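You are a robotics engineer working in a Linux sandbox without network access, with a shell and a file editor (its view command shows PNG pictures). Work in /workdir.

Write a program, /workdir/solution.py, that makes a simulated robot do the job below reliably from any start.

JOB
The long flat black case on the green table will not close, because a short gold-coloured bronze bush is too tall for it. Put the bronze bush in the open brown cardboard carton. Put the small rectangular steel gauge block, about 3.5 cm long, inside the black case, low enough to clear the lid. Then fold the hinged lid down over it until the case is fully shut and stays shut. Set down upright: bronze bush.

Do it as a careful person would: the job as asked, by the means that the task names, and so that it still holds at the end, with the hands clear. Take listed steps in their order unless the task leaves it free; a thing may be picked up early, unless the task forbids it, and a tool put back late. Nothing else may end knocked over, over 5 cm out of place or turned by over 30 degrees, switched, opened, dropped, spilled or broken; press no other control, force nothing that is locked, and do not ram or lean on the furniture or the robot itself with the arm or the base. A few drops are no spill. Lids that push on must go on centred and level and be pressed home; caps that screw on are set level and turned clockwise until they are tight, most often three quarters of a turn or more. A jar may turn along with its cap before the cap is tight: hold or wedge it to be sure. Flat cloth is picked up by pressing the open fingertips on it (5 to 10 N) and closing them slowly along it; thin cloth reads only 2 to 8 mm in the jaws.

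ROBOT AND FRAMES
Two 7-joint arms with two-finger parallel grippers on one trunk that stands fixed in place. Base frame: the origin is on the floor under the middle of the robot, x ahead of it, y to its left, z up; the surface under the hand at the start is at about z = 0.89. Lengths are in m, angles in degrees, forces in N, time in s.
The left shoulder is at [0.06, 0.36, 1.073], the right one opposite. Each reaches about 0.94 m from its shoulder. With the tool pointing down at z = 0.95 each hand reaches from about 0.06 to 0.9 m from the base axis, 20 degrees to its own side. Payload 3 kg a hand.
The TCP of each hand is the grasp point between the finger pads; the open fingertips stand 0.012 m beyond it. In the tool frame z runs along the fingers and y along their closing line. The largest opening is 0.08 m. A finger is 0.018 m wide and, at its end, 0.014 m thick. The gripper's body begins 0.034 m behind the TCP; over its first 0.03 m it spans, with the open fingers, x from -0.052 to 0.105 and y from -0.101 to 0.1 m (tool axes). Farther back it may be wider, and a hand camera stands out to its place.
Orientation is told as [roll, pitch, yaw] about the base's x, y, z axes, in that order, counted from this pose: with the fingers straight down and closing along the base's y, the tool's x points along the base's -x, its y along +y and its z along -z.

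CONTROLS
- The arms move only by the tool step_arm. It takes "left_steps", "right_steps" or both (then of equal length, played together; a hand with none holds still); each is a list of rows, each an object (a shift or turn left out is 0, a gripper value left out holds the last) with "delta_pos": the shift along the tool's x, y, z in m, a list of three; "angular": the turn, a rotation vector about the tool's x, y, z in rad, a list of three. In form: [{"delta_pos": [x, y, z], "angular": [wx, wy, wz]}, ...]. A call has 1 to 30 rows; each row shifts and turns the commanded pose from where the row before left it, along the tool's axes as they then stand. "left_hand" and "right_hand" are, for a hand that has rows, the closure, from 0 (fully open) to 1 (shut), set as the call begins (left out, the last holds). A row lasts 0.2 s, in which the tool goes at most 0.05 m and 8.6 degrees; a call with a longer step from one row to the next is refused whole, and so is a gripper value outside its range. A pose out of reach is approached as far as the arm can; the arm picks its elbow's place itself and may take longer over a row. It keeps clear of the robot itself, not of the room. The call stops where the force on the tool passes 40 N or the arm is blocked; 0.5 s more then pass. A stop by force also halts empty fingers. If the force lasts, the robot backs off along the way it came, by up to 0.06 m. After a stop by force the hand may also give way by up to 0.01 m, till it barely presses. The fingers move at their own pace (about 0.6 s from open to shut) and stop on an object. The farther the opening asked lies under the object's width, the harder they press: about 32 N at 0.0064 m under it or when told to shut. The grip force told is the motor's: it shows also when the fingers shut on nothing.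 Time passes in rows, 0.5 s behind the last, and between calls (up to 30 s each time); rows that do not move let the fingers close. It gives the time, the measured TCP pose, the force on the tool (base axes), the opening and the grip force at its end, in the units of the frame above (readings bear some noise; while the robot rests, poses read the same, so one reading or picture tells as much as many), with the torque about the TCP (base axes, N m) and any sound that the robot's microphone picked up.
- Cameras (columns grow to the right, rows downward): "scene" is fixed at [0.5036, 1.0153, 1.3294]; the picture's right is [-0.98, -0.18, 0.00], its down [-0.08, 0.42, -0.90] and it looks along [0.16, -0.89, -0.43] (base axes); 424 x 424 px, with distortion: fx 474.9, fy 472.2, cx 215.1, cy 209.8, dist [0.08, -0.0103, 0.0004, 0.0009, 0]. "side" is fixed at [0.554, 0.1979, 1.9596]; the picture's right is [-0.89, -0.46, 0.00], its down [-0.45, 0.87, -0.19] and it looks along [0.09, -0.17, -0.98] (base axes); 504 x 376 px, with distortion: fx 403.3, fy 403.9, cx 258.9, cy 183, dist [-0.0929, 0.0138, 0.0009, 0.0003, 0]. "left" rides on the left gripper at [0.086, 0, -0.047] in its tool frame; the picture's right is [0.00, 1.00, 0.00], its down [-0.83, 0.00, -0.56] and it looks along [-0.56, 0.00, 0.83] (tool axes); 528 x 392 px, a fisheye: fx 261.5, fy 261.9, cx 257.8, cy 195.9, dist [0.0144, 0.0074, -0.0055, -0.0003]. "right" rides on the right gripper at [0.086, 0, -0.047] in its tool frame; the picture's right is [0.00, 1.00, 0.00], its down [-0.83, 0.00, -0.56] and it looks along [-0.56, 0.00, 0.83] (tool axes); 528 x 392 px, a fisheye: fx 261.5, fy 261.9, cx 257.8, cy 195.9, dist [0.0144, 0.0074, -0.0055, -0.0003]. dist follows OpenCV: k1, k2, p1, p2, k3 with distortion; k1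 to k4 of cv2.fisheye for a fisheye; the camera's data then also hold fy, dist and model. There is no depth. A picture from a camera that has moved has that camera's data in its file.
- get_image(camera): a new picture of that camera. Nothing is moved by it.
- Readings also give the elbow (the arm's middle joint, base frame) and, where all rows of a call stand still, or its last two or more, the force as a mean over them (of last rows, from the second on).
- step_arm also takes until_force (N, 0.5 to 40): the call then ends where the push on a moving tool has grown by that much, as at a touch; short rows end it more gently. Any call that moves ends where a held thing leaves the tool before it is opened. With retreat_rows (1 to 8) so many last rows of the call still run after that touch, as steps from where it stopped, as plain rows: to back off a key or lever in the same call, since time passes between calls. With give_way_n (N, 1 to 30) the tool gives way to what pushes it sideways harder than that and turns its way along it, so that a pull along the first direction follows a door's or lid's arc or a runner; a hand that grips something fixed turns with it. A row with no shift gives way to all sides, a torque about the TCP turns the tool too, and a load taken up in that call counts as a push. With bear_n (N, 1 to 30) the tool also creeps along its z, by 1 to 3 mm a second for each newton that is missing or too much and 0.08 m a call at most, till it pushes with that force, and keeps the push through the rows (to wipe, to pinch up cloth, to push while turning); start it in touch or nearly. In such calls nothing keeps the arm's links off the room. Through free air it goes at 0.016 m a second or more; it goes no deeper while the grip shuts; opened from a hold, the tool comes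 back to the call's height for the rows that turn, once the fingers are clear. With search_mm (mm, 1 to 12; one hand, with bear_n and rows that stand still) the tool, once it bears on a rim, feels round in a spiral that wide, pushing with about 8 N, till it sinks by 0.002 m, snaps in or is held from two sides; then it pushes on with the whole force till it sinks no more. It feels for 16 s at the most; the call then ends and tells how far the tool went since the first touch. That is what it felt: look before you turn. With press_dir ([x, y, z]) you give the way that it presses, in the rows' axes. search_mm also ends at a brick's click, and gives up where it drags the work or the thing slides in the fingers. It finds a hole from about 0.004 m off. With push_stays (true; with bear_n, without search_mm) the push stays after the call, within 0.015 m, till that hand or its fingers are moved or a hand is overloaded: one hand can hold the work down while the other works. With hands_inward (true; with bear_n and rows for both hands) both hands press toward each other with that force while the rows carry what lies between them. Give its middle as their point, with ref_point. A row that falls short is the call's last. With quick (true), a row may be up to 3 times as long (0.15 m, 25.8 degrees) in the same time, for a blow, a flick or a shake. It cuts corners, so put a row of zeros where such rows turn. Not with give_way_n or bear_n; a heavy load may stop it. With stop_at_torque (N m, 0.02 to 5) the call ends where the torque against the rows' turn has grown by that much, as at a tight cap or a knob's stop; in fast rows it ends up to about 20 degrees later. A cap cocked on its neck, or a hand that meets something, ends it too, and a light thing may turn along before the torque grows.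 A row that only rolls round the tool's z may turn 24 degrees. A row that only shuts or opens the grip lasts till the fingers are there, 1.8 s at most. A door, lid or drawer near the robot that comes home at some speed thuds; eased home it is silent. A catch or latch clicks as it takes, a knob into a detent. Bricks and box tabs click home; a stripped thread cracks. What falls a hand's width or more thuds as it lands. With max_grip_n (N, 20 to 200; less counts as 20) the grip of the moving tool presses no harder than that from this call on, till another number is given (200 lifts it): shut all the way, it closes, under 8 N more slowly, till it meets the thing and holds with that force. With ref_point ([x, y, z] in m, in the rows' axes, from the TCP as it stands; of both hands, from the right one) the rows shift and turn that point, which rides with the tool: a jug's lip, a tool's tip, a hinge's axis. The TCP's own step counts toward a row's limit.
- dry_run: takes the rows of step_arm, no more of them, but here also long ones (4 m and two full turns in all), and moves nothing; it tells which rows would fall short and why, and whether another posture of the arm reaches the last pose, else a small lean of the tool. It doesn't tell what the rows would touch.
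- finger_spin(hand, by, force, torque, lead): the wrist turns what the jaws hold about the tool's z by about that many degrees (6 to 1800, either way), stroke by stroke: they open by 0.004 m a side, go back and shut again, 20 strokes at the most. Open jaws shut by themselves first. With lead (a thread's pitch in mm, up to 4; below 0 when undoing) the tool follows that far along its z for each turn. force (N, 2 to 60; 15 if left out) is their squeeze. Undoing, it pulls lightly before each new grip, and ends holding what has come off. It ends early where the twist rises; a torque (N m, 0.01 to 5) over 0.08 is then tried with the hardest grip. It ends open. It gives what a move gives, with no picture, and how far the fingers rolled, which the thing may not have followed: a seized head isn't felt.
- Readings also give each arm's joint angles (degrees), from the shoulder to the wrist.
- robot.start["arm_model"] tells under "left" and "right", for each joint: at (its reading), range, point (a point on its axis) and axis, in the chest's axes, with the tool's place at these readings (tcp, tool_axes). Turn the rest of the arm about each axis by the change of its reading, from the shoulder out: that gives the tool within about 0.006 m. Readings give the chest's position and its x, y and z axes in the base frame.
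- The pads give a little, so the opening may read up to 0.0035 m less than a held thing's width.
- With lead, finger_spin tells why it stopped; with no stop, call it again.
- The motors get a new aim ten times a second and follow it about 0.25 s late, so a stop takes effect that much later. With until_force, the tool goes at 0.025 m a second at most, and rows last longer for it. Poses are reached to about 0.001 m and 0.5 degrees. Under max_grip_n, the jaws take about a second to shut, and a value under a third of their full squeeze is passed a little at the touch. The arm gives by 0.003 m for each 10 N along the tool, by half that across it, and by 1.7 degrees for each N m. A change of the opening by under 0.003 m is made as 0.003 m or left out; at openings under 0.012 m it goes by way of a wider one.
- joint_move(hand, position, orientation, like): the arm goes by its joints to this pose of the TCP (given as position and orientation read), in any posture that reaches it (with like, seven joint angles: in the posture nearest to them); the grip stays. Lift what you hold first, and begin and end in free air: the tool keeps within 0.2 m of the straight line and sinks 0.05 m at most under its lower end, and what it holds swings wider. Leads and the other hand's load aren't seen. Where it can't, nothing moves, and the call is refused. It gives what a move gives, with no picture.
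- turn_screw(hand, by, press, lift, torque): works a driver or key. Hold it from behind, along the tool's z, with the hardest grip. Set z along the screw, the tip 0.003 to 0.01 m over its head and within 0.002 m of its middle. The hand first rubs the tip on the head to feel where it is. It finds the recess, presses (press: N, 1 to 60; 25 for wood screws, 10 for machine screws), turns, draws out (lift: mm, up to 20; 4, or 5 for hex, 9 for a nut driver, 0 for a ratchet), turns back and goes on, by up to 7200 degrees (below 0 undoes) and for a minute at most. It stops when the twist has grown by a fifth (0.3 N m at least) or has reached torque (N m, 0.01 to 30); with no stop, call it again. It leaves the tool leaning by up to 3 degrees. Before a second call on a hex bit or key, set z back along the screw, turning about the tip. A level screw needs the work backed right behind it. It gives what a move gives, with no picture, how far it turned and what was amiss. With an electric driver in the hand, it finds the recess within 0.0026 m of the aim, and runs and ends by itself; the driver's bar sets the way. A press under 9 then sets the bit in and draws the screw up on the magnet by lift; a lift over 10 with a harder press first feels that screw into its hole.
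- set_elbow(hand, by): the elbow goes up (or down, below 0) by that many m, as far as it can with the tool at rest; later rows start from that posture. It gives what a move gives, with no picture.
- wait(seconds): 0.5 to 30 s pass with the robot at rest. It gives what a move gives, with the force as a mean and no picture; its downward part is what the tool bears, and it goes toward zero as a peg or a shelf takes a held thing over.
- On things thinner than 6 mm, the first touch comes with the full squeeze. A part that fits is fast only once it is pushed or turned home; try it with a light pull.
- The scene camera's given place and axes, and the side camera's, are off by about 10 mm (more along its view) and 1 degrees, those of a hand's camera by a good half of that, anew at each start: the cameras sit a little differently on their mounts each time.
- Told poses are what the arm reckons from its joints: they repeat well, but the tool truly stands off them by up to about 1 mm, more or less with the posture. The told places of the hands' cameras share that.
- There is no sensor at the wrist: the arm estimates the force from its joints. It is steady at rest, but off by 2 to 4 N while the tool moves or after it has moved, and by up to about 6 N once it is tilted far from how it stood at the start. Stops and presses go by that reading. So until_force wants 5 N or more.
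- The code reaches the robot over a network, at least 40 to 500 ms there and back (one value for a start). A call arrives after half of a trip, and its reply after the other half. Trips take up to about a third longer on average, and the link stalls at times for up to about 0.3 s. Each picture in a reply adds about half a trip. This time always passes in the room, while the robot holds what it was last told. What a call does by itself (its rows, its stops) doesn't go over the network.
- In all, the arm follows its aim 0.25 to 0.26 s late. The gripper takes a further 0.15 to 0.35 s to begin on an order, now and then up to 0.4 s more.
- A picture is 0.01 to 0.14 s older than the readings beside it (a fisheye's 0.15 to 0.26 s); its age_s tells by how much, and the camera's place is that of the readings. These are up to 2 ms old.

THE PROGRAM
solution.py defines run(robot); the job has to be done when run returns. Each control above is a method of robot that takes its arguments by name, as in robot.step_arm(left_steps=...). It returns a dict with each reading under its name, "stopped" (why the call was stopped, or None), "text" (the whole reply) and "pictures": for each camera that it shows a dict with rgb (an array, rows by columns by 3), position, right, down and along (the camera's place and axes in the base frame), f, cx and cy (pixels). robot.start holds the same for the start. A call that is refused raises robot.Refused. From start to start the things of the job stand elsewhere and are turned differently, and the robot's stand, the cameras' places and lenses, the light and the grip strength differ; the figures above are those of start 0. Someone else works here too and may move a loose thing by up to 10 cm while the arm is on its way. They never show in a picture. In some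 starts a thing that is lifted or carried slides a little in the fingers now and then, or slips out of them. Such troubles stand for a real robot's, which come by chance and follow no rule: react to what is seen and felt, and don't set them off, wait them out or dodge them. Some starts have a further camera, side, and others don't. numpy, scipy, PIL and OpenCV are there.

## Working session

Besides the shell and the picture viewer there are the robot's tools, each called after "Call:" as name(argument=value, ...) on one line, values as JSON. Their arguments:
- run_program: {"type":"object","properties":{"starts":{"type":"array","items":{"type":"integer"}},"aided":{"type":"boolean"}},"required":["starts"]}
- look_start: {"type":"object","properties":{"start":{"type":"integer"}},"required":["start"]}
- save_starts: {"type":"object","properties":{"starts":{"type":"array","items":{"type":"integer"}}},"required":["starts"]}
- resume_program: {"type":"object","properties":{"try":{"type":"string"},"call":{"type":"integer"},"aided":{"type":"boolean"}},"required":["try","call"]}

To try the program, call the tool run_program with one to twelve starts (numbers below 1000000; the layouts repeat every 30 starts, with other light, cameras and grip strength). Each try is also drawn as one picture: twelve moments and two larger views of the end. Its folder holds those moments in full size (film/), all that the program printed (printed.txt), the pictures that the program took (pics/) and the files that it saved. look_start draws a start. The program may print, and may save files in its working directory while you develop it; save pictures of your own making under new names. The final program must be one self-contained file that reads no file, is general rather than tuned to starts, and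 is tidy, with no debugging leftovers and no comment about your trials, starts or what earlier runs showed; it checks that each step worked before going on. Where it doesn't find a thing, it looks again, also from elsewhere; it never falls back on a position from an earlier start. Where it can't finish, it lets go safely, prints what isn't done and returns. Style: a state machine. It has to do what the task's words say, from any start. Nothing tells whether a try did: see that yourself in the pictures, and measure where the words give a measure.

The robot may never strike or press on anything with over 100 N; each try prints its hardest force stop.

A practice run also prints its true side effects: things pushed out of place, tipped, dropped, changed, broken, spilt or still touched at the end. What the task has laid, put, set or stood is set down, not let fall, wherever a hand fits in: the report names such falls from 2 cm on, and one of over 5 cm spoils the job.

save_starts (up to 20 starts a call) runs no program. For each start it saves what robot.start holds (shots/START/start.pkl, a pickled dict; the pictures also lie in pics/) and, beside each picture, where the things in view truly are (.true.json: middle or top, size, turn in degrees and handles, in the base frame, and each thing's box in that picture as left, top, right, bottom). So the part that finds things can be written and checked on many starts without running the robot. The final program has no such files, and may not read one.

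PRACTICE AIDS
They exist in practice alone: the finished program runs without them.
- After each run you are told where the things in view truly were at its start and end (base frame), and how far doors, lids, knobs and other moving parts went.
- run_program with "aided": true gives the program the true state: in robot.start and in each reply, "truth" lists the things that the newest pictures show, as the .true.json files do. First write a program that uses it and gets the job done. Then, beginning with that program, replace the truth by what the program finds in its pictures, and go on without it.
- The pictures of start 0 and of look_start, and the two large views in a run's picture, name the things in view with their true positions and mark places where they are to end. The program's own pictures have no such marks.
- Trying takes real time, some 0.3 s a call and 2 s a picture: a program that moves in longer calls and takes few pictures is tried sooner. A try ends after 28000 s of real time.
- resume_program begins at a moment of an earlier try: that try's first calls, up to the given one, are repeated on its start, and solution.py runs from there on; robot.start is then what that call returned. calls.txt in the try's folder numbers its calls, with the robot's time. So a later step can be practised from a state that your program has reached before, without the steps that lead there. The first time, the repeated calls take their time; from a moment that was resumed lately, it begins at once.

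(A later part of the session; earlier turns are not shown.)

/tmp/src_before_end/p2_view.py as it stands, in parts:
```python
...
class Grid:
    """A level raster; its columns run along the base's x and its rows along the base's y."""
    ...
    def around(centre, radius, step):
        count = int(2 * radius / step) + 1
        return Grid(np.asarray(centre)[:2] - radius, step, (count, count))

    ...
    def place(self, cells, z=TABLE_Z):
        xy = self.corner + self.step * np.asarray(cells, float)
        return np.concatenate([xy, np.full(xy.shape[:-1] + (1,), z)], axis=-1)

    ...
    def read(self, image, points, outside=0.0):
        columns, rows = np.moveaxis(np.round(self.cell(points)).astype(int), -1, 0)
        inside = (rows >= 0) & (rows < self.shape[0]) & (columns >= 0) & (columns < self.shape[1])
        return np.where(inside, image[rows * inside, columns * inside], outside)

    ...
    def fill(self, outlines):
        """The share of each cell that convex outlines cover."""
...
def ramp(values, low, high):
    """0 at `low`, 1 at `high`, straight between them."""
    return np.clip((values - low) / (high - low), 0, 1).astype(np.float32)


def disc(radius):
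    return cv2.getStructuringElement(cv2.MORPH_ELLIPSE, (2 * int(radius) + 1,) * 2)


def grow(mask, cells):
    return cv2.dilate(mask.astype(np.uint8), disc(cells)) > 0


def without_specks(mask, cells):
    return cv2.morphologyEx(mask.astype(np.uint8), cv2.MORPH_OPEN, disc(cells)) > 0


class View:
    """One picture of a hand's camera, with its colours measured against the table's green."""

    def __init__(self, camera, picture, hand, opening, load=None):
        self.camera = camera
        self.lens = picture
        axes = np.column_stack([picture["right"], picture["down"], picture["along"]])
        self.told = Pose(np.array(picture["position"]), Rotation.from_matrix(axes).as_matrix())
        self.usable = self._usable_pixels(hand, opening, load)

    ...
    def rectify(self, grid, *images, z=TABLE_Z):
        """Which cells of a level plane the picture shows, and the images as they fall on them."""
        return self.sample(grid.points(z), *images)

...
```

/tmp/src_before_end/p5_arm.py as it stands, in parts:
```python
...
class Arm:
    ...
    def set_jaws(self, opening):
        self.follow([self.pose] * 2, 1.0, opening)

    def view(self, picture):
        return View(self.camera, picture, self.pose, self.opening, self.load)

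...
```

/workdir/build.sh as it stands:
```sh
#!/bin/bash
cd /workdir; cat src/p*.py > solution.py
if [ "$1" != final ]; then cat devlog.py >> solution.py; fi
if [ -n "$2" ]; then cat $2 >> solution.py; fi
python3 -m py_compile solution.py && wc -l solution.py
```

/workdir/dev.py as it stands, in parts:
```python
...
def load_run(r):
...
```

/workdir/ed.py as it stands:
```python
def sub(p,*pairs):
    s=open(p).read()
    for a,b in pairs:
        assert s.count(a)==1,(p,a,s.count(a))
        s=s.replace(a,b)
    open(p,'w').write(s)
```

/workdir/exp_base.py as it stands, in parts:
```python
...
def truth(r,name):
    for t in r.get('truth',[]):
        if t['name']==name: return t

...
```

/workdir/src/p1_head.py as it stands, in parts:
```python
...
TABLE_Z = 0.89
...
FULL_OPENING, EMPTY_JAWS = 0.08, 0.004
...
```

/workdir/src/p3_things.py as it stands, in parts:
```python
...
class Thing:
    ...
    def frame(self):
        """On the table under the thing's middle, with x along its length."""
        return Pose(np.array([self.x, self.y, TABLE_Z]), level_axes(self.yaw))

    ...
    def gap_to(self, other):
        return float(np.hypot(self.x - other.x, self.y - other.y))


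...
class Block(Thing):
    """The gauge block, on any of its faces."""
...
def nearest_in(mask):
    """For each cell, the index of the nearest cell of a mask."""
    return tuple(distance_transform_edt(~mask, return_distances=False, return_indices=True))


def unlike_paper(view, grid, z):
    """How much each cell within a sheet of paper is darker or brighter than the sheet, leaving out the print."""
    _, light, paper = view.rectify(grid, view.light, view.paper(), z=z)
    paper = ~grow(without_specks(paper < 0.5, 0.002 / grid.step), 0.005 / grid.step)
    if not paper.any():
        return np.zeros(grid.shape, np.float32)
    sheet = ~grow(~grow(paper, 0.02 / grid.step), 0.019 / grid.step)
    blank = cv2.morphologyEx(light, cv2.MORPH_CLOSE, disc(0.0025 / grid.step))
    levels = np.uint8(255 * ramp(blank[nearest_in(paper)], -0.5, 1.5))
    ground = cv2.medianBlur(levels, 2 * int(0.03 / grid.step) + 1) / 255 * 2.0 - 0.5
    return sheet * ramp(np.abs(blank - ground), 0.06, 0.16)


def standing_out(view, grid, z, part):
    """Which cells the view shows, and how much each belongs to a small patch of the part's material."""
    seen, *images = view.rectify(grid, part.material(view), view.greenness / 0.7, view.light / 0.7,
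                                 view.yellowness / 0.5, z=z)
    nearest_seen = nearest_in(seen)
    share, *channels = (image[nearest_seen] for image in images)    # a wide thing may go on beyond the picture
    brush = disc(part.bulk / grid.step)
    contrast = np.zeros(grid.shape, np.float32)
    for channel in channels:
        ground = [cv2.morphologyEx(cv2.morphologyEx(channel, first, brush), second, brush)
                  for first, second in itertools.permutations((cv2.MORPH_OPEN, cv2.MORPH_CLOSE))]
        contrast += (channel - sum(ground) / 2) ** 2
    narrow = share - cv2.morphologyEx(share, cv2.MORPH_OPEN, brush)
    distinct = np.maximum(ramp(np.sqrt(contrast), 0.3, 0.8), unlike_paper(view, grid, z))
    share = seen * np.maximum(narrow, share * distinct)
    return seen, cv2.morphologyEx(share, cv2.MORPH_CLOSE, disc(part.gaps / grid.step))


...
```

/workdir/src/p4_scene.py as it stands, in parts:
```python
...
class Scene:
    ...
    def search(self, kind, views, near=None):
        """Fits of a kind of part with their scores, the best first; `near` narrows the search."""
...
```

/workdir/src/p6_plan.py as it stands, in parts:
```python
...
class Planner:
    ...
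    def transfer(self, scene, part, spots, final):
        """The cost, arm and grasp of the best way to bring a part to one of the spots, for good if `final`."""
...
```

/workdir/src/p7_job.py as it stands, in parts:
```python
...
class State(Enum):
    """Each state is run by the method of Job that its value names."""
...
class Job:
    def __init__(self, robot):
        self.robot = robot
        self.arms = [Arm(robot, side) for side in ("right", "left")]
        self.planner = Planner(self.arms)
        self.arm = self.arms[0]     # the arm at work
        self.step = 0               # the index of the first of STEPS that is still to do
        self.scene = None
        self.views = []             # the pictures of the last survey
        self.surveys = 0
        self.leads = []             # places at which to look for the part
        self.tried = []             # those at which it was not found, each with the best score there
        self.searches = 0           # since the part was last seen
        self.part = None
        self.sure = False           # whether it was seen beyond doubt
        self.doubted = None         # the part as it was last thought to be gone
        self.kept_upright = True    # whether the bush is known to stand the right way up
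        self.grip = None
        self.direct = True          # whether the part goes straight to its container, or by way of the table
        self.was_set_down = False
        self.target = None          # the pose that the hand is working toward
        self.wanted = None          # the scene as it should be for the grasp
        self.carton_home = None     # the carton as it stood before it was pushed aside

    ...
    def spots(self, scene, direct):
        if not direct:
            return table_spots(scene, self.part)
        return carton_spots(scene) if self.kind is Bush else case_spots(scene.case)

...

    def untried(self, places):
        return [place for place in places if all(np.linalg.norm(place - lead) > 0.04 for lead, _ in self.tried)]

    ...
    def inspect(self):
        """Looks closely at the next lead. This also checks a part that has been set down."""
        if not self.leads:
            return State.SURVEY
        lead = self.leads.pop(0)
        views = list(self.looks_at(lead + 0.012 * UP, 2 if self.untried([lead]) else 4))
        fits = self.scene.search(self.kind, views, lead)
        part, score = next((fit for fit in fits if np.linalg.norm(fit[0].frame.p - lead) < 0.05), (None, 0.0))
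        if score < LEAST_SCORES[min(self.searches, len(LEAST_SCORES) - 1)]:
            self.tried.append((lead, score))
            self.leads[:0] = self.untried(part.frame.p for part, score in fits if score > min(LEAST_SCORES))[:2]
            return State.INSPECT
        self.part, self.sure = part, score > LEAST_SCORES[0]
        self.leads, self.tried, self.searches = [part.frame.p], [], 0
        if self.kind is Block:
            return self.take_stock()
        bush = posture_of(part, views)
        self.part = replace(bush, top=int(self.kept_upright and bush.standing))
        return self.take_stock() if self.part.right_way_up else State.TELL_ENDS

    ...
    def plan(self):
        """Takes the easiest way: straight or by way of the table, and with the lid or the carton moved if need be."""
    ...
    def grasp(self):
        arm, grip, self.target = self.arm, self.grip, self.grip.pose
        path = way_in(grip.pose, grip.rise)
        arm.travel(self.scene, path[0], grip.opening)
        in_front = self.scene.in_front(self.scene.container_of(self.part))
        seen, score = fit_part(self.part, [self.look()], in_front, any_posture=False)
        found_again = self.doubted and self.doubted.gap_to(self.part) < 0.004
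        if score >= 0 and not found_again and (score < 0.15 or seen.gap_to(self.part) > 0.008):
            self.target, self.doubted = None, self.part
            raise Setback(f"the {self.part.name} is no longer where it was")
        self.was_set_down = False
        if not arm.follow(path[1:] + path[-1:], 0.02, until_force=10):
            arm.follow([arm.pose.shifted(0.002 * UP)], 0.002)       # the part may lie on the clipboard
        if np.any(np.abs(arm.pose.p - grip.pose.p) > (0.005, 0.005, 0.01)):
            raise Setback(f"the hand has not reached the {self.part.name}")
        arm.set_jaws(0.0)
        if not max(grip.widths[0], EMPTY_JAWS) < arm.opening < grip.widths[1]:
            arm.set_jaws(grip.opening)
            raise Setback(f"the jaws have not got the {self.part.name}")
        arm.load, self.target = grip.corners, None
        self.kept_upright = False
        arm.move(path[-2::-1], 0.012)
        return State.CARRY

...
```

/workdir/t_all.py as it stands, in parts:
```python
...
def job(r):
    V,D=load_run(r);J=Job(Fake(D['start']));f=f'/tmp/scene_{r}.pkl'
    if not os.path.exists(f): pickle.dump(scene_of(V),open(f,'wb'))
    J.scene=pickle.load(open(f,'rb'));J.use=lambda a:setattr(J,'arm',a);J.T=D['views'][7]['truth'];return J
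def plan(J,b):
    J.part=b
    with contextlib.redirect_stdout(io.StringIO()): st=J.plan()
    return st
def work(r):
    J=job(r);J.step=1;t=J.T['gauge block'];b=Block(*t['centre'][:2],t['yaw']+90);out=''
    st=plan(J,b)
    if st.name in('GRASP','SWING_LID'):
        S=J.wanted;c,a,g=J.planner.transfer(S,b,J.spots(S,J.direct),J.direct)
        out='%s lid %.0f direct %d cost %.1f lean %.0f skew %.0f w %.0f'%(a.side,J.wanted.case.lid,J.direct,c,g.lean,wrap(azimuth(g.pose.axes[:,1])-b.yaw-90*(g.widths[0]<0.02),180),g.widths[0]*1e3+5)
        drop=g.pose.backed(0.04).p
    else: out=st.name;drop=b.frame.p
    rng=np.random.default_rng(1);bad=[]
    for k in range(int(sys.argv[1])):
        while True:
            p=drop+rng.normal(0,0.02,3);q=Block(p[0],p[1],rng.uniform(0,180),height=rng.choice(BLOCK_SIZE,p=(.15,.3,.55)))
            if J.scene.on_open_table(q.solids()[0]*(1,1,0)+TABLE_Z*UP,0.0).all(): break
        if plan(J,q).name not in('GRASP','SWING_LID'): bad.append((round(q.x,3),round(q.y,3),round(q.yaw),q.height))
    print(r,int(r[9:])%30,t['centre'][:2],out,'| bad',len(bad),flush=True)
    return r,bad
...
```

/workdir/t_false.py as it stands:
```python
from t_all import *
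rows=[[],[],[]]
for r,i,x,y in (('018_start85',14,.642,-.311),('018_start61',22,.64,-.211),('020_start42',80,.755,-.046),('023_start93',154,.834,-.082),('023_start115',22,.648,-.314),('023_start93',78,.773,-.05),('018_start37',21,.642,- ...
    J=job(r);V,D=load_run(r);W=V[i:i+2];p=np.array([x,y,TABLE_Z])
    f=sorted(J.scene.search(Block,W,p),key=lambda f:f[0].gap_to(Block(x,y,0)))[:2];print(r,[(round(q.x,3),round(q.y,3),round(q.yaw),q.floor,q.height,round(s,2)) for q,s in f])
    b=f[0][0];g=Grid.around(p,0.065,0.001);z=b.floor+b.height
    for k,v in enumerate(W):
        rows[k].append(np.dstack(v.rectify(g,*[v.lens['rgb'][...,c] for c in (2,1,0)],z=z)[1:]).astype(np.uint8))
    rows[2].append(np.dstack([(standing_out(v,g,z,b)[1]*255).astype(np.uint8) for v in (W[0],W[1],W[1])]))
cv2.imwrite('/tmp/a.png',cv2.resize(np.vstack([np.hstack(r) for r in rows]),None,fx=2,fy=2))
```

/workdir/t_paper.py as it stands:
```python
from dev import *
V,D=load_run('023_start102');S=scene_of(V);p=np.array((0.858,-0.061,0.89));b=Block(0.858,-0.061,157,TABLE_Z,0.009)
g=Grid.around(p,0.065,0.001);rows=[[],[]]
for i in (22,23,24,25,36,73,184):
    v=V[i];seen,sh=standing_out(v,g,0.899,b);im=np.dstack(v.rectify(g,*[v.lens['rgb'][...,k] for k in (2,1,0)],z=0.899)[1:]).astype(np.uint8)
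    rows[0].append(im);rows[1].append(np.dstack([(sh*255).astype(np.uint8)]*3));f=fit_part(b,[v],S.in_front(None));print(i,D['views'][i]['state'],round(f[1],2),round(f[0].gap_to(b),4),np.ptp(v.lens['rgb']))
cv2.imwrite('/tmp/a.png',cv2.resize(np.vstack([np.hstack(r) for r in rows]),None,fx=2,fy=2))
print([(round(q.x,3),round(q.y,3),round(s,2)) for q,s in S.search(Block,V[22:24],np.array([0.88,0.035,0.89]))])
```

View /tmp/a.png

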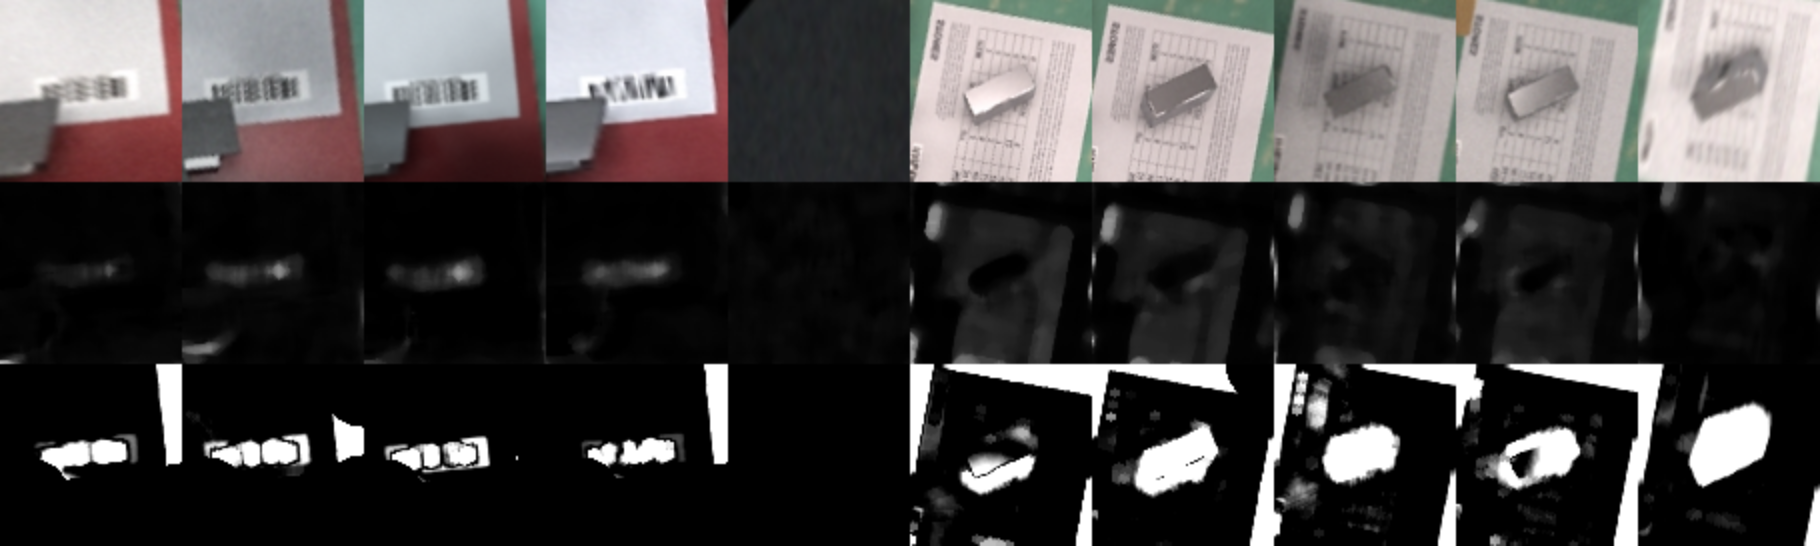

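```bash
cd /workdir && python3 - <<'E'
from ed import sub
s=open('src/p3_things.py').read()
a=s.index('def unlike_paper');b=s.index('def standing_out')
s=s[:a]+'''def against_paper(view, grid, z):
    """For the cells within sheets of paper: how much each differs from its sheet, and how much it looks like print."""
    _, light, grey, paper = view.rectify(grid, view.light, view.grey(), view.paper(), z=z)
    paper = ~grow(without_specks(paper < 0.5, 0.002 / grid.step), 0.005 / grid.step)
    if not paper.any():
        return 0.0, 0.0
    outlines, _ = cv2.findContours(np.uint8(grow(paper, 0.004 / grid.step)), cv2.RETR_EXTERNAL, cv2.CHAIN_APPROX_SIMPLE)
    sheets = grey * grid.fill(grid.place(outline[:, 0]) for outline in outlines)
    blank, inked = (cv2.morphologyEx(light, way, disc(0.0025 / grid.step)) for way in (cv2.MORPH_CLOSE, cv2.MORPH_OPEN))
    ground = median(blank[nearest_in(paper)], 0.03 / grid.step)
    return (sheets * ramp(np.abs(blank - ground), 0.06, 0.16),
            sheets * ramp(median(blank - inked, 0.004 / grid.step), 0.04, 0.08))


'''+s[b:]
s=s.replace('''    distinct = np.maximum(ramp(np.sqrt(contrast), 0.3, 0.8), unlike_paper(view, grid, z))
    share = seen * np.maximum(narrow, share * distinct)
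''','''    unlike_paper, printed = against_paper(view, grid, z)
    distinct = np.maximum(ramp(np.sqrt(contrast), 0.3, 0.8), unlike_paper)
    share = seen * (1 - printed) * np.maximum(narrow, share * distinct)
''')
open('src/p3_things.py','w').write(s)
sub('src/p2_view.py',('''class View:
''','''def median(image, cells):
    """The median over a neighbourhood, for an image with values from -0.5 to 1.5."""
    return cv2.medianBlur(np.uint8(255 * ramp(image, -0.5, 1.5) + 0.5), 2 * int(cells) + 1) / np.float32(127.5) - 0.5


class View:
'''))
E
python3 t_paper.py; cp /tmp/a.png /tmp/b.png; python3 t_false.py; python3 -c "
import cv2,numpy as np
a=cv2.imread('/tmp/a.png');b=cv2.imread('/tmp/b.png');cv2.imwrite('/tmp/a.png',cv2.resize(np.vstack([b,a[-262:]]),None,fx=.7,fy=.7))"
```

```text
22 inspect 0.58 0.0089 255
23 inspect 0.7 0.0019 255
24 inspect 0.53 0.0063 255
25 inspect 0.62 0.0154 255
36 inspect 0.61 0.0019 252
73 inspect 0.45 0.0035 241
184 inspect 0.73 0.0017 255
[(np.float64(0.854), np.float64(-0.052), 0.43), (np.float64(0.851), np.float64(-0.038), 0.33), (np.float64(0.791), np.float64(-0.032), 0.27), (np.float64(0.861), np.float64(-0.112), 0.11), (np.float64(0.744), np.float64(-0.043), -1.0), (np.float64(0.782), np.float64(-0.041), -1.0), (np.float64(0.802), np.float64(-0.005), -1.0)]
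018_start85 [(np.float64(0.651), np.float64(-0.304), 125, 0.89, 0.035, 0.34), (np.float64(0.624), np.float64(-0.306), 159, 0.89, 0.014, 0.54)]
018_start61 [(np.float64(0.631), np.float64(-0.275), 175, 0.89, 0.014, 0.25), (np.float64(0.532), np.float64(-0.116), 116, 0.894, 0.009, 0.46)]
020_start42 [(np.float64(0.756), np.float64(-0.046), 48, 0.894, 0.035, 0.68), (np.float64(0.771), np.float64(-0.046), 0, 0.894, 0.014, -1.0)]
023_start93 [(np.float64(0.834), np.float64(-0.081), 180, 0.89, 0.035, 0.61), (np.float64(0.832), np.float64(-0.092), 0, 0.89, 0.014, 0.58)]
023_start115 [(np.float64(0.639), np.float64(-0.299), 20, 0.89, 0.035, 0.46), (np.float64(0.613), np.float64(-0.303), -2, 0.89, 0.014, 0.52)]
023_start93 [(np.float64(0.765), np.float64(-0.046), 0, 0.894, 0.014, -1.0), (np.float64(0.787), np.float64(-0.034), 0, 0.894, 0.035, -1.0)]
018_start37 [(np.float64(0.637), np.float64(-0.199), -10, 0.89, 0.035, 0.41), (np.float64(0.629), np.float64(-0.197), 162, 0.89, 0.035, 0.21)]
```

View /tmp/a.png

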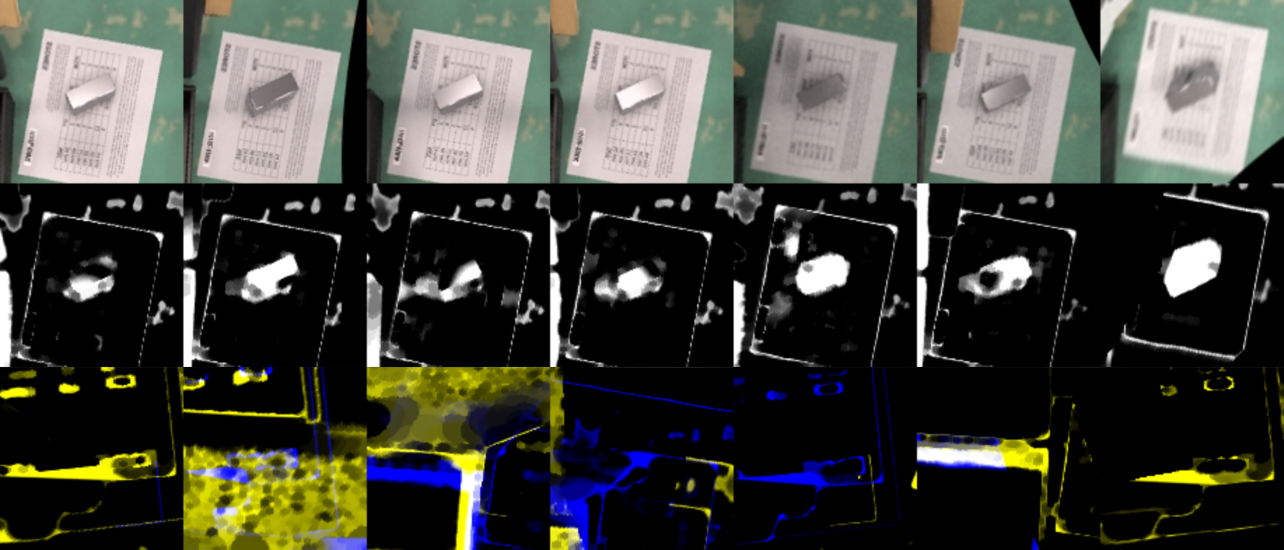

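```bash
cd /workdir && python3 - <<'E'
from ed import sub
sub('src/p3_things.py',('''    outlines, _ = cv2.findContours(np.uint8(grow(paper, 0.004 / grid.step)), cv2.RETR_EXTERNAL, cv2.CHAIN_APPROX_SIMPLE)
    sheets = grey * grid.fill(grid.place(outline[:, 0]) for outline in outlines)
''','''    sheets = grey * cv2.morphologyEx(np.uint8(paper), cv2.MORPH_CLOSE, disc(0.02 / grid.step), borderValue=0)
'''),('''median(blank - inked, 0.004 / grid.step), 0.04, 0.08))''','''median(blank - inked, 0.004 / grid.step), 0.06, 0.11))'''))
E
python3 t_paper.py; cp /tmp/a.png /tmp/b.png; python3 t_false.py; python3 -c "
import cv2,numpy as np
a=cv2.imread('/tmp/a.png');b=cv2.imread('/tmp/b.png');cv2.imwrite('/tmp/a.png',cv2.resize(np.vstack([b,a[-262:]]),None,fx=.7,fy=.7))"
cat > t_end.py <<'E'
from t_all import *
r='023_start93';J=job(r);V,D=load_run(r);p=np.array([.738,.055,TABLE_Z]);rows=[[],[]]
for I in ((36,37),(38,39),(78,79),(154,155)):
    print(I,[(round(q.x,3),round(q.y,3),round(q.yaw),q.floor,q.height,round(s,2)) for q,s in J.scene.search(Block,[V[i] for i in I],p)[:4]])
print(V[39].truth['gauge block'])
b=Block(.738,.055,0,TABLE_Z,0.035);g=Grid.around(p,0.065,0.001);z=0.925
for i in (36,37,38,39,78,79,155):
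    v=V[i];rows[0].append(np.dstack(v.rectify(g,*[v.lens['rgb'][...,c] for c in (2,1,0)],z=z)[1:]).astype(np.uint8));rows[1].append(np.dstack([(standing_out(v,g,z,b)[1]*255).astype(np.uint8)]*3))
cv2.imwrite('/tmp/c.png',cv2.resize(np.vstack([np.hstack(r) for r in rows]),None,fx=1.6,fy=1.6))
E
python3 t_end.py
```

```text
22 inspect 0.68 0.0088 255
23 inspect 0.71 0.0019 255
24 inspect 0.61 0.007 255
25 inspect 0.63 0.0153 255
36 inspect 0.6 0.0023 252
73 inspect 0.43 0.004 241
184 inspect 0.74 0.0017 255
[(np.float64(0.856), np.float64(-0.053), 0.51), (np.float64(0.848), np.float64(-0.035), 0.36), (np.float64(0.791), np.float64(-0.032), 0.27), (np.float64(0.876), np.float64(-0.107), 0.01), (np.float64(0.744), np.float64(-0.043), -1.0), (np.float64(0.784), np.float64(-0.041), -1.0), (np.float64(0.802), np.float64(-0.005), -1.0)]
018_start85 [(np.float64(0.643), np.float64(-0.311), 171, 0.89, 0.014, 0.77), (np.float64(0.657), np.float64(-0.308), 150, 0.89, 0.035, 0.54)]
018_start61 [(np.float64(0.619), np.float64(-0.257), -10, 0.89, 0.035, 0.22), (np.float64(0.624), np.float64(-0.282), 34, 0.89, 0.014, 0.34)]
020_start42 [(np.float64(0.756), np.float64(-0.046), 48, 0.894, 0.035, 0.68), (np.float64(0.771), np.float64(-0.046), 0, 0.894, 0.014, -1.0)]
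023_start93 [(np.float64(0.834), np.float64(-0.082), 182, 0.89, 0.035, 0.66), (np.float64(0.832), np.float64(-0.092), 180, 0.89, 0.014, 0.64)]
023_start115 [(np.float64(0.641), np.float64(-0.307), 180, 0.89, 0.035, 0.45), (np.float64(0.63), np.float64(-0.313), -2, 0.89, 0.014, 0.46)]
023_start93 [(np.float64(0.765), np.float64(-0.046), 0, 0.894, 0.014, -1.0), (np.float64(0.787), np.float64(-0.034), 0, 0.894, 0.035, -1.0)]
018_start37 [(np.float64(0.679), np.float64(-0.203), 131, 0.89, 0.035, 0.28), (np.float64(0.569), np.float64(-0.186), 105, 0.89, 0.035, 0.64)]
(36, 37) [(np.float64(0.739), np.float64(0.054), 150, 0.89, 0.035, 0.83), (np.float64(0.744), np.float64(0.047), -21, 0.89, 0.014, 0.45), (np.float64(0.884), np.float64(-0.08), 88, 0.89, 0.035, 0.4), (np.float64(0.779), np.float64(0.021), -18, 0.894, 0.035, 0.31)]
(38, 39) [(np.float64(0.739), np.float64(0.054), -30, 0.89, 0.035, 0.86), (np.float64(0.733), np.float64(0.042), 152, 0.89, 0.014, 0.71), (np.float64(0.814), np.float64(0.014), 91, 0.89, 0.035, 0.4), (np.float64(0.81), np.float64(-0.005), 71, 0.89, 0.014, 0.25)]
(78, 79) [(np.float64(0.739), np.float64(0.054), -30, 0.89, 0.035, 0.75), (np.float64(0.773), np.float64(-0.05), 184, 0.894, 0.014, 0.59), (np.float64(0.734), np.float64(0.057), 150, 0.89, 0.014, 0.43), (np.float64(0.808), np.float64(-0.003), 84, 0.89, 0.035, 0.28)]
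(154, 155) [(np.float64(0.738), np.float64(0.054), -30, 0.89, 0.035, 0.83), (np.float64(0.834), np.float64(-0.082), 185, 0.89, 0.035, 0.66), (np.float64(0.797), np.float64(-0.07), 186, 0.89, 0.014, 0.51), (np.float64(0.782), np.float64(-0.038), 225, 0.894, 0.035, 0.35)]
{'name': 'gauge block', 'centre': [0.738, 0.055, 0.907], 'size': [0.009, 0.035, 0.014], 'yaw': -119.0, 'tilt': 90, 'foot_top_z': [0.89, 0.925]}
```

View /tmp/a.png

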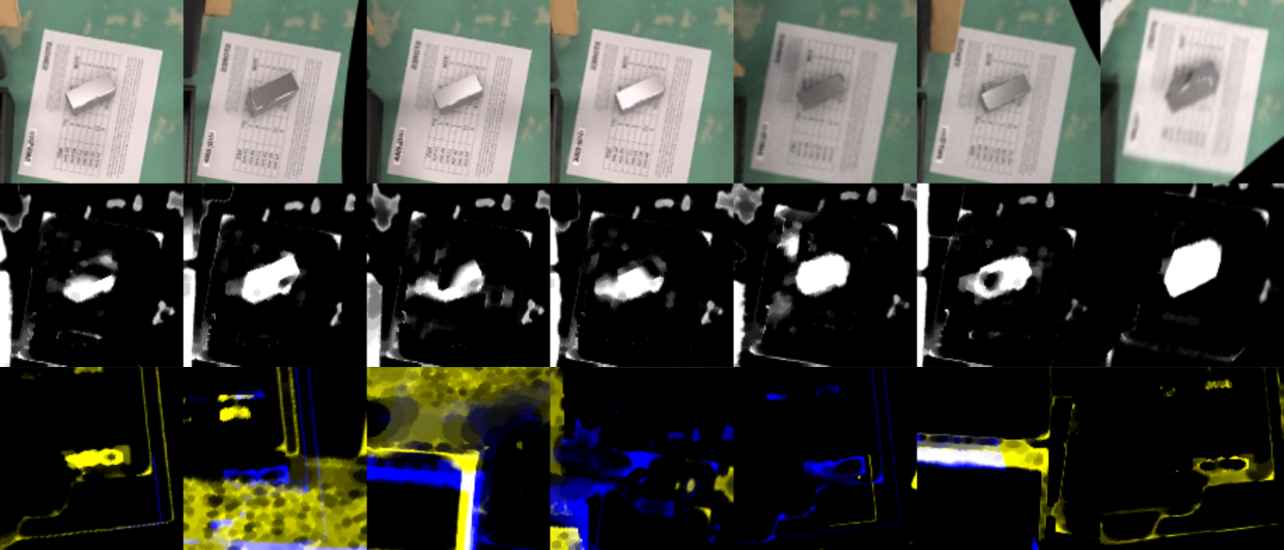

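View /tmp/c.png

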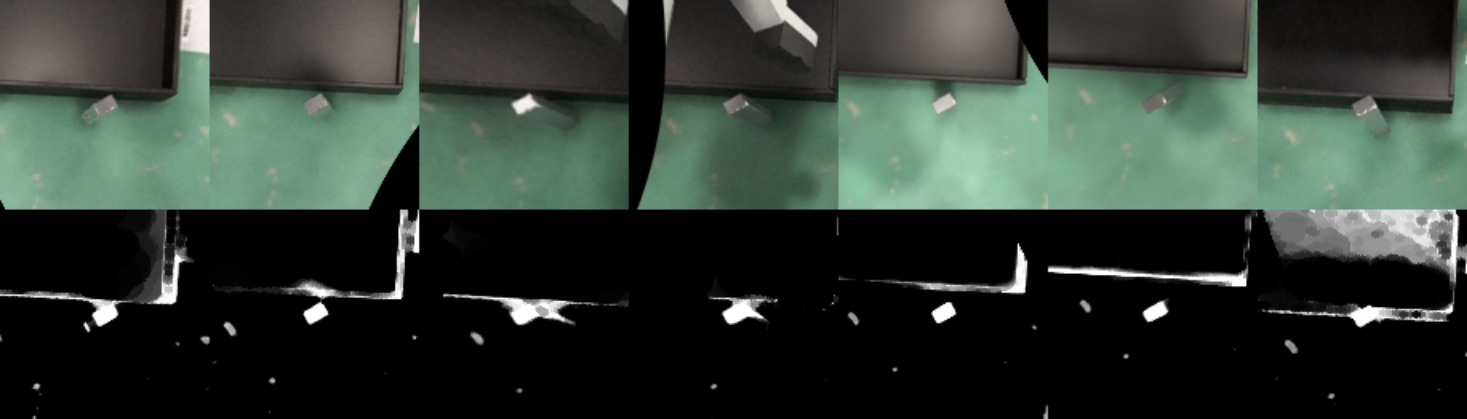

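```bash
cd /workdir && python3 - <<'E'
from ed import sub
sub('src/p7_job.py',('''        self.doubted = None         # the part as it was last thought to be gone
''','''        self.doubted = None         # the part as it was last thought to be gone
        self.missed = []            # sightings at which the jaws have shut on nothing
'''),('''    def untried(self, places):
''','''    def is_mistaken(self, part):
        return sum(part.gap_to(miss) < 0.008 and part.height == miss.height for miss in self.missed) > 1

    def untried(self, places):
'''),('''        fits = self.scene.search(self.kind, views, lead)
''','''        fits = [fit for fit in self.scene.search(self.kind, views, lead) if not self.is_mistaken(fit[0])]
'''),('''        arm.set_jaws(0.0)
        if not max''','''        arm.set_jaws(0.0)
        if arm.opening < EMPTY_JAWS:
            self.missed.append(self.part)
        if not max'''))
sub('t_all.py',('''    with contextlib.redirect_stdout(io.StringIO()): st=J.plan()
''','''    try:
        with contextlib.redirect_stdout(io.StringIO()): st=J.plan()
    except Setback: st=State.END
'''),('''    else: out=st.name;''','''    elif st.name=='TURN_CARTON':
        S=J.wanted;c,a,g=J.planner.transfer(S,b,J.spots(S,J.direct),J.direct);out='TURN %.3f cost %.1f direct %d'%(S.carton.gap_to(J.scene.carton)*2,c,J.direct);drop=b.frame.p
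    else: out=st.name;'''))
E
time timeout 575 python3 t_all.py 4
```

```text
006_start0 0 [0.909, 0.204] left lid 105 direct 1 cost 2.3 lean -28 skew 16 w 6 | bad 0
009_start62 2 [0.787, 0.173] left lid 105 direct 1 cost 0.5 lean 18 skew 8 w 6 | bad 0
008_start31 1 [0.734, -0.161] right lid 85 direct 1 cost 2.4 lean 25 skew 24 w 6 | bad 0
008_start33 3 [0.902, 0.113] left lid 105 direct 1 cost 5.3 lean -47 skew 0 w 32 | bad 0
010_start94 4 [0.912, 0.213] left lid 105 direct 1 cost 2.0 lean -35 skew 0 w 32 | bad 0
009_start65 5 [0.833, 0.116] left lid 105 direct 1 cost 1.0 lean 9 skew 0 w 32 | bad 0
010_start96 6 [0.859, 0.21] left lid 105 direct 1 cost 0.2 lean 18 skew 0 w 6 | bad 0
010_start98 8 [0.885, 0.271] left lid 105 direct 1 cost 2.6 lean 9 skew -16 w 6 | bad 0
018_start37 7 [0.784, -0.153] right lid 105 direct 1 cost 3.0 lean -35 skew 0 w 6 | bad 0
009_start69 9 [0.864, 0.148] left lid 105 direct 1 cost 0.2 lean 18 skew 0 w 6 | bad 0
009_start70 10 [0.835, 0.081] left lid 105 direct 1 cost 0.2 lean 18 skew 0 w 6 | bad 0
008_start41 11 [0.632, -0.492] right lid 105 direct 1 cost 0.2 lean 0 skew 0 w 6 | bad 0
008_start42 12 [0.924, 0.032] left lid 105 direct 0 cost 10.7 lean -47 skew -21 w 32 | bad 0
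008_start43 13 [0.794, 0.037] right lid 105 direct 1 cost 1.7 lean 18 skew 24 w 6 | bad 0
009_start75 15 [0.868, 0.131] left lid 105 direct 1 cost 1.2 lean 18 skew 0 w 32 | bad 0
010_start104 14 [0.714, 0.044] right lid 105 direct 1 cost 0.3 lean 0 skew -0 w 6 | bad 0
009_start77 17 [0.719, 0.208] left lid 105 direct 1 cost 1.2 lean 18 skew 0 w 32 | bad 0
008_start46 16 [0.898, -0.171] right lid 105 direct 1 cost 6.2 lean -47 skew 40 w 6 | bad 0
010_start109 19 [0.807, 0.216] left lid 105 direct 1 cost 0.6 lean 18 skew -16 w 6 | bad 0
009_start80 20 [0.822, 0.111] left lid 105 direct 1 cost 0.2 lean 9 skew 8 w 6 | bad 0
011_start51 21 [0.907, 0.147] left lid 105 direct 1 cost 3.3 lean -35 skew 0 w 32 | bad 0
008_start48 18 [0.899, 0.025] TURN 0.070 cost 5.0 direct 1 | bad 4
010_start112 22 [0.71, -0.018] left lid 105 direct 1 cost 0.1 lean 9 skew 0 w 6 | bad 0
011_start54 24 [0.708, 0.027] right lid 105 direct 1 cost 0.2 lean 18 skew 0 w 6 | bad 0
011_start53 23 [0.662, 0.073] left lid 105 direct 1 cost 0.7 lean 9 skew 0 w 6 | bad 0
010_start116 26 [0.869, 0.185] left lid 105 direct 1 cost 1.5 lean 18 skew -24 w 6 | bad 0
008_start55 25 [0.756, -0.249] right lid 105 direct 1 cost 3.8 lean -35 skew 0 w 32 | bad 0
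011_start57 27 [0.769, 0.081] left lid 105 direct 1 cost 0.7 lean 9 skew 16 w 6 | bad 0
010_start118 28 [0.852, 0.159] left lid 105 direct 1 cost 0.2 lean 18 skew 0 w 6 | bad 0
009_start89 29 [0.76, 0.067] left lid 105 direct 1 cost 0.0 lean 9 skew 0 w 6 | bad 0
real	1m17.686s
user	2m27.240s
sys	0m0.909s
```

```bash
cd /workdir && ./build.sh && cat brief.sh b2.sh
```

```text
1961 solution.py
#!/bin/bash
# brief.sh RUN [t]
f=runs/$1/log.txt
if [ -n "$2" ]; then grep -v "picture\|cpu" $f; else grep -v "^      t\|picture\|cpu" $f; fi | sed -e "s/('e case'[^)]*),\?//; s/('carton'[^)]*),\?//; s/('se lid'[^)]*),\?//" | cut -c1-210
#!/bin/bash
# very condensed log: b2.sh RUN [bush|block]
./brief.sh $1 | sed "s/\(search \[([^)]*)\).*/\1/; s/'//g; s/    truth/ T/" | if [ "$2" = bush ]; then sed 's/( block, [^)]*),\?//'; elif [ "$2" = block ]; then sed 's/(e bush, [^)]*),\?//'; else cat; fi | tr '\n' ' ' | sed 's/ \+/ /g; s/ step [0-9]//g; s/\(INSPECT\|SURVEY\|GRASP\)/\n\1/g; s/search //g; s/Setback//g; s/Case\[[^]]*\] Carton\[[^]]*\]//g' | cut -c1-260; echo
```

Call:
run_program(starts=[93,102,108,48], aided=true)

```text
start 93: the program ran to its end; ended at 263 s after 88 calls; force stops 0; side effects: none; picture: runs/024_start93/film.png
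truly, at the start (base frame, m): bronze bush middle [0.659, -0.015, 0.906], turned 90.0 degrees; parts carton top [0.632, 0.504, 0.893], turned -134.0 degrees; gauge block middle [0.902, 0.113, 0.897], turned 27.0 degrees; gauge case top [0.659, -0.015, 0.894], turned 93.0 degrees; gauge case lid middle [0.664, -0.084, 0.955], turned to 105.0 degrees (shut 0.0, open 105.0); red clipboard middle [0.559, -0.262, 0.896], turned 84.0 degrees; job list sheet middle [0.559, -0.275, 0.893], its own corners [[0.441, -0.399, 0.893], [0.65, -0.42, 0.893], [0.677, -0.151, 0.893], [0.468, -0.131, 0.893]], 100% lying open; red clipboard clip middle [0.573, -0.132, 0.901], turned to -0.0 degrees (shut 0.0, open 28.0); open parts carton middle [0.632, 0.504, 0.92], turned -134.0 degrees; black gauge case middle [0.659, -0.015, 0.899], turned 93.0 degrees
truly, at the end (base frame, m): bronze bush middle [0.597, 0.47, 0.905], turned 86.0 degrees; parts carton top [0.632, 0.504, 0.893], turned -134.0 degrees; gauge block middle [0.657, -0.019, 0.901], turned 3.0 degrees; gauge case top [0.659, -0.015, 0.894], turned 93.0 degrees; gauge case lid middle [0.661, -0.015, 0.914], turned to -0.0 degrees (shut 0.0, open 105.0); open parts carton middle [0.632, 0.504, 0.92], turned -134.0 degrees
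truly, parts that move: gauge case lid turns from 0 (shut) to 105 (open) degrees: 105 at the start, -0 to 105 on the way, -0 at the end; red clipboard clip turns from 0 (shut) to 28 (open) degrees: -0 at the start, -0 to -0 on the way, -0 at the end
grasp: the part has slipped out of the fingers
grasp: the gauge block is no longer where it was
The job is done.
t 262.4 pictures 30 surveys 1

start 102: the program ran to its end; ended at 738 s after 233 calls; force stops 0; side effects: none; picture: runs/024_start102/film.png
truly, at the start (base frame, m): bronze bush middle [0.659, -0.015, 0.906], turned 90.0 degrees; parts carton top [0.573, 0.271, 0.893], turned 68.0 degrees; gauge block middle [0.924, 0.032, 0.897], turned -160.0 degrees; gauge case top [0.659, -0.015, 0.894], turned 93.0 degrees; gauge case lid middle [0.664, -0.084, 0.955], turned to 105.0 degrees (shut 0.0, open 105.0); red clipboard clip middle [0.573, -0.132, 0.901], turned to -0.0 degrees (shut 0.0, open 28.0); open parts carton middle [0.573, 0.271, 0.92], turned 68.0 degrees; red clipboard middle [0.559, -0.263, 0.896], turned 84.0 degrees; job list sheet middle [0.559, -0.275, 0.893], its own corners [[0.441, -0.4, 0.893], [0.65, -0.42, 0.893], [0.677, -0.151, 0.893], [0.468, -0.131, 0.893]], 100% lying open; marker pen middle [0.541, 0.176, 0.902], turned 91.0 degrees; black gauge case middle [0.659, -0.015, 0.899], turned 93.0 degrees
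truly, at the end (base frame, m): bronze bush middle [0.588, 0.315, 0.905], turned -10.0 degrees; parts carton top [0.573, 0.271, 0.893], turned 68.0 degrees; gauge block middle [0.77, -0.012, 0.898], turned -6.0 degrees; gauge case top [0.659, -0.015, 0.894], turned 93.0 degrees; gauge case lid middle [0.661, -0.015, 0.914], turned to -0.0 degrees (shut 0.0, open 105.0)
truly, parts that move: gauge case lid turns from 0 (shut) to 105 (open) degrees: 105 at the start, -0 to 105 on the way, -0 at the end; red clipboard clip turns from 0 (shut) to 28 (open) degrees: -0 at the start, -0 to -0 on the way, -0 at the end
grasp: the hand was stopped on its way
recover: the part has slipped out of the fingers
carry: the part has slipped out of the fingers
The job is done.
t 737.7 pictures 88 surveys 2

start 108: the program ran to its end; ended at 984 s after 260 calls; force stops 0; side effects: none; picture: runs/024_start108/film.png
truly, at the start (base frame, m): bronze bush middle [0.659, -0.065, 0.906], turned 90.0 degrees; parts carton top [0.691, 0.157, 0.893], turned -176.0 degrees; gauge block middle [0.899, 0.025, 0.897], turned -140.0 degrees; gauge case top [0.659, -0.065, 0.894], turned 93.0 degrees; gauge case lid middle [0.664, -0.134, 0.955], turned to 105.0 degrees (shut 0.0, open 105.0); red clipboard middle [0.559, -0.313, 0.896], turned 84.0 degrees; job list sheet middle [0.559, -0.325, 0.893], its own corners [[0.441, -0.45, 0.893], [0.65, -0.47, 0.893], [0.677, -0.201, 0.893], [0.468, -0.181, 0.893]], 100% lying open; red clipboard clip middle [0.573, -0.182, 0.901], turned to -0.0 degrees (shut 0.0, open 28.0); black gauge case middle [0.659, -0.065, 0.899], turned 93.0 degrees; packing list sheet middle [0.86, -0.342, 0.89], its own corners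 [[0.943, -0.185, 0.89], [0.73, -0.223, 0.891], [0.778, -0.498, 0.89], [0.991, -0.46, 0.89]], 100% lying open; open parts carton middle [0.691, 0.157, 0.92], turned -176.0 degrees; stores slip middle [0.859, -0.098, 0.89], its own corners [[0.912, -0.146, 0.89], [0.896, -0.037, 0.89], [0.807, -0.05, 0.89], [0.823, -0.159, 0.89]], 100% lying open; marker pen middle [0.79, 0.169, 0.902], turned -153.0 degrees
truly, at the end (base frame, m): bronze bush middle [0.669, 0.174, 0.905], turned 112.0 degrees; parts carton top [0.691, 0.157, 0.893], turned -176.0 degrees; gauge block middle [0.899, 0.025, 0.897], turned -140.0 degrees; gauge case top [0.659, -0.065, 0.894], turned 93.0 degrees; gauge case lid middle [0.664, -0.134, 0.955], turned to 105.0 degrees (shut 0.0, open 105.0); job list sheet middle [0.559, -0.325, 0.893], its own corners [[0.441, -0.45, 0.893], [0.65, -0.47, 0.893], [0.677, -0.201, 0.893], [0.468, -0.181, 0.893]], 100% lying open; red clipboard middle [0.559, -0.313, 0.896], turned 84.0 degrees
truly, parts that move: gauge case lid turns from 0 (shut) to 105 (open) degrees: 105 at the start, 105 to 105 on the way, 105 at the end; red clipboard clip turns from 0 (shut) to 28 (open) degrees: -0 at the start, -0 to -0 on the way, -0 at the end
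plan: no hand can take the gauge block
plan: no hand can take the gauge block
plan: no hand can take the gauge block
plan: no hand can take the gauge block
plan: no hand can take the gauge block
plan: no hand can take the gauge block
plan: no hand can take the gauge block
plan: no hand can take the gauge block
plan: no hand can take the gauge block
plan: no hand can take the gauge block
plan: no hand can take the gauge block
plan: no hand can take the gauge block
Not done: the gauge block is not in the case; the case is not shut.
t 983.3 pictures 104 surveys 12

start 48: the program ran to its end; ended at 2792 s after 1017 calls; force stops 0; side effects: none; picture: runs/024_start48/film.png
truly, at the start (base frame, m): bronze bush middle [0.659, -0.065, 0.906], turned 90.0 degrees; parts carton top [0.691, 0.157, 0.893], turned -176.0 degrees; gauge block middle [0.899, 0.025, 0.897], turned -140.0 degrees; gauge case top [0.659, -0.065, 0.894], turned 93.0 degrees; gauge case lid middle [0.664, -0.134, 0.955], turned to 105.0 degrees (shut 0.0, open 105.0); open parts carton middle [0.691, 0.157, 0.92], turned -176.0 degrees; job list sheet middle [0.559, -0.325, 0.893], its own corners [[0.441, -0.45, 0.893], [0.65, -0.47, 0.893], [0.677, -0.201, 0.893], [0.468, -0.181, 0.893]], 100% lying open; red clipboard middle [0.559, -0.313, 0.896], turned 84.0 degrees; red clipboard clip middle [0.573, -0.182, 0.901], turned to -0.0 degrees (shut 0.0, open 28.0); marker pen middle [0.79, 0.169, 0.902], turned -153.0 degrees; black gauge case middle [0.659, -0.065, 0.899], turned 93.0 degrees
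truly, at the end (base frame, m): bronze bush middle [0.671, 0.21, 0.905], turned 126.0 degrees; parts carton top [0.696, 0.199, 0.893], turned -164.0 degrees; gauge block middle [0.819, -0.057, 0.897], turned 154.0 degrees; gauge case top [0.659, -0.065, 0.894], turned 93.0 degrees; gauge case lid middle [0.664, -0.134, 0.955], turned to 105.0 degrees (shut 0.0, open 105.0); job list sheet middle [0.566, -0.326, 0.895], its own corners [[0.454, -0.455, 0.893], [0.664, -0.465, 0.893], [0.676, -0.196, 0.901], [0.473, -0.188, 0.906]], 100% lying open; red clipboard middle [0.565, -0.324, 0.896], turned 83.0 degrees
truly, parts that move: gauge case lid turns from 0 (shut) to 105 (open) degrees: 105 at the start, 105 to 105 on the way, 105 at the end; red clipboard clip turns from 0 (shut) to 28 (open) degrees: -0 at the start, -0 to -0 on the way, -0 at the end
carry: the part has slipped out of the fingers
grasp: the gauge block is no longer where it was
grasp: the jaws have not got the gauge block
grasp: the jaws have not got the gauge block
Not done: the gauge block is not in the case; the case is not shut.
t 2792.4 pictures 441 surveys 12
```

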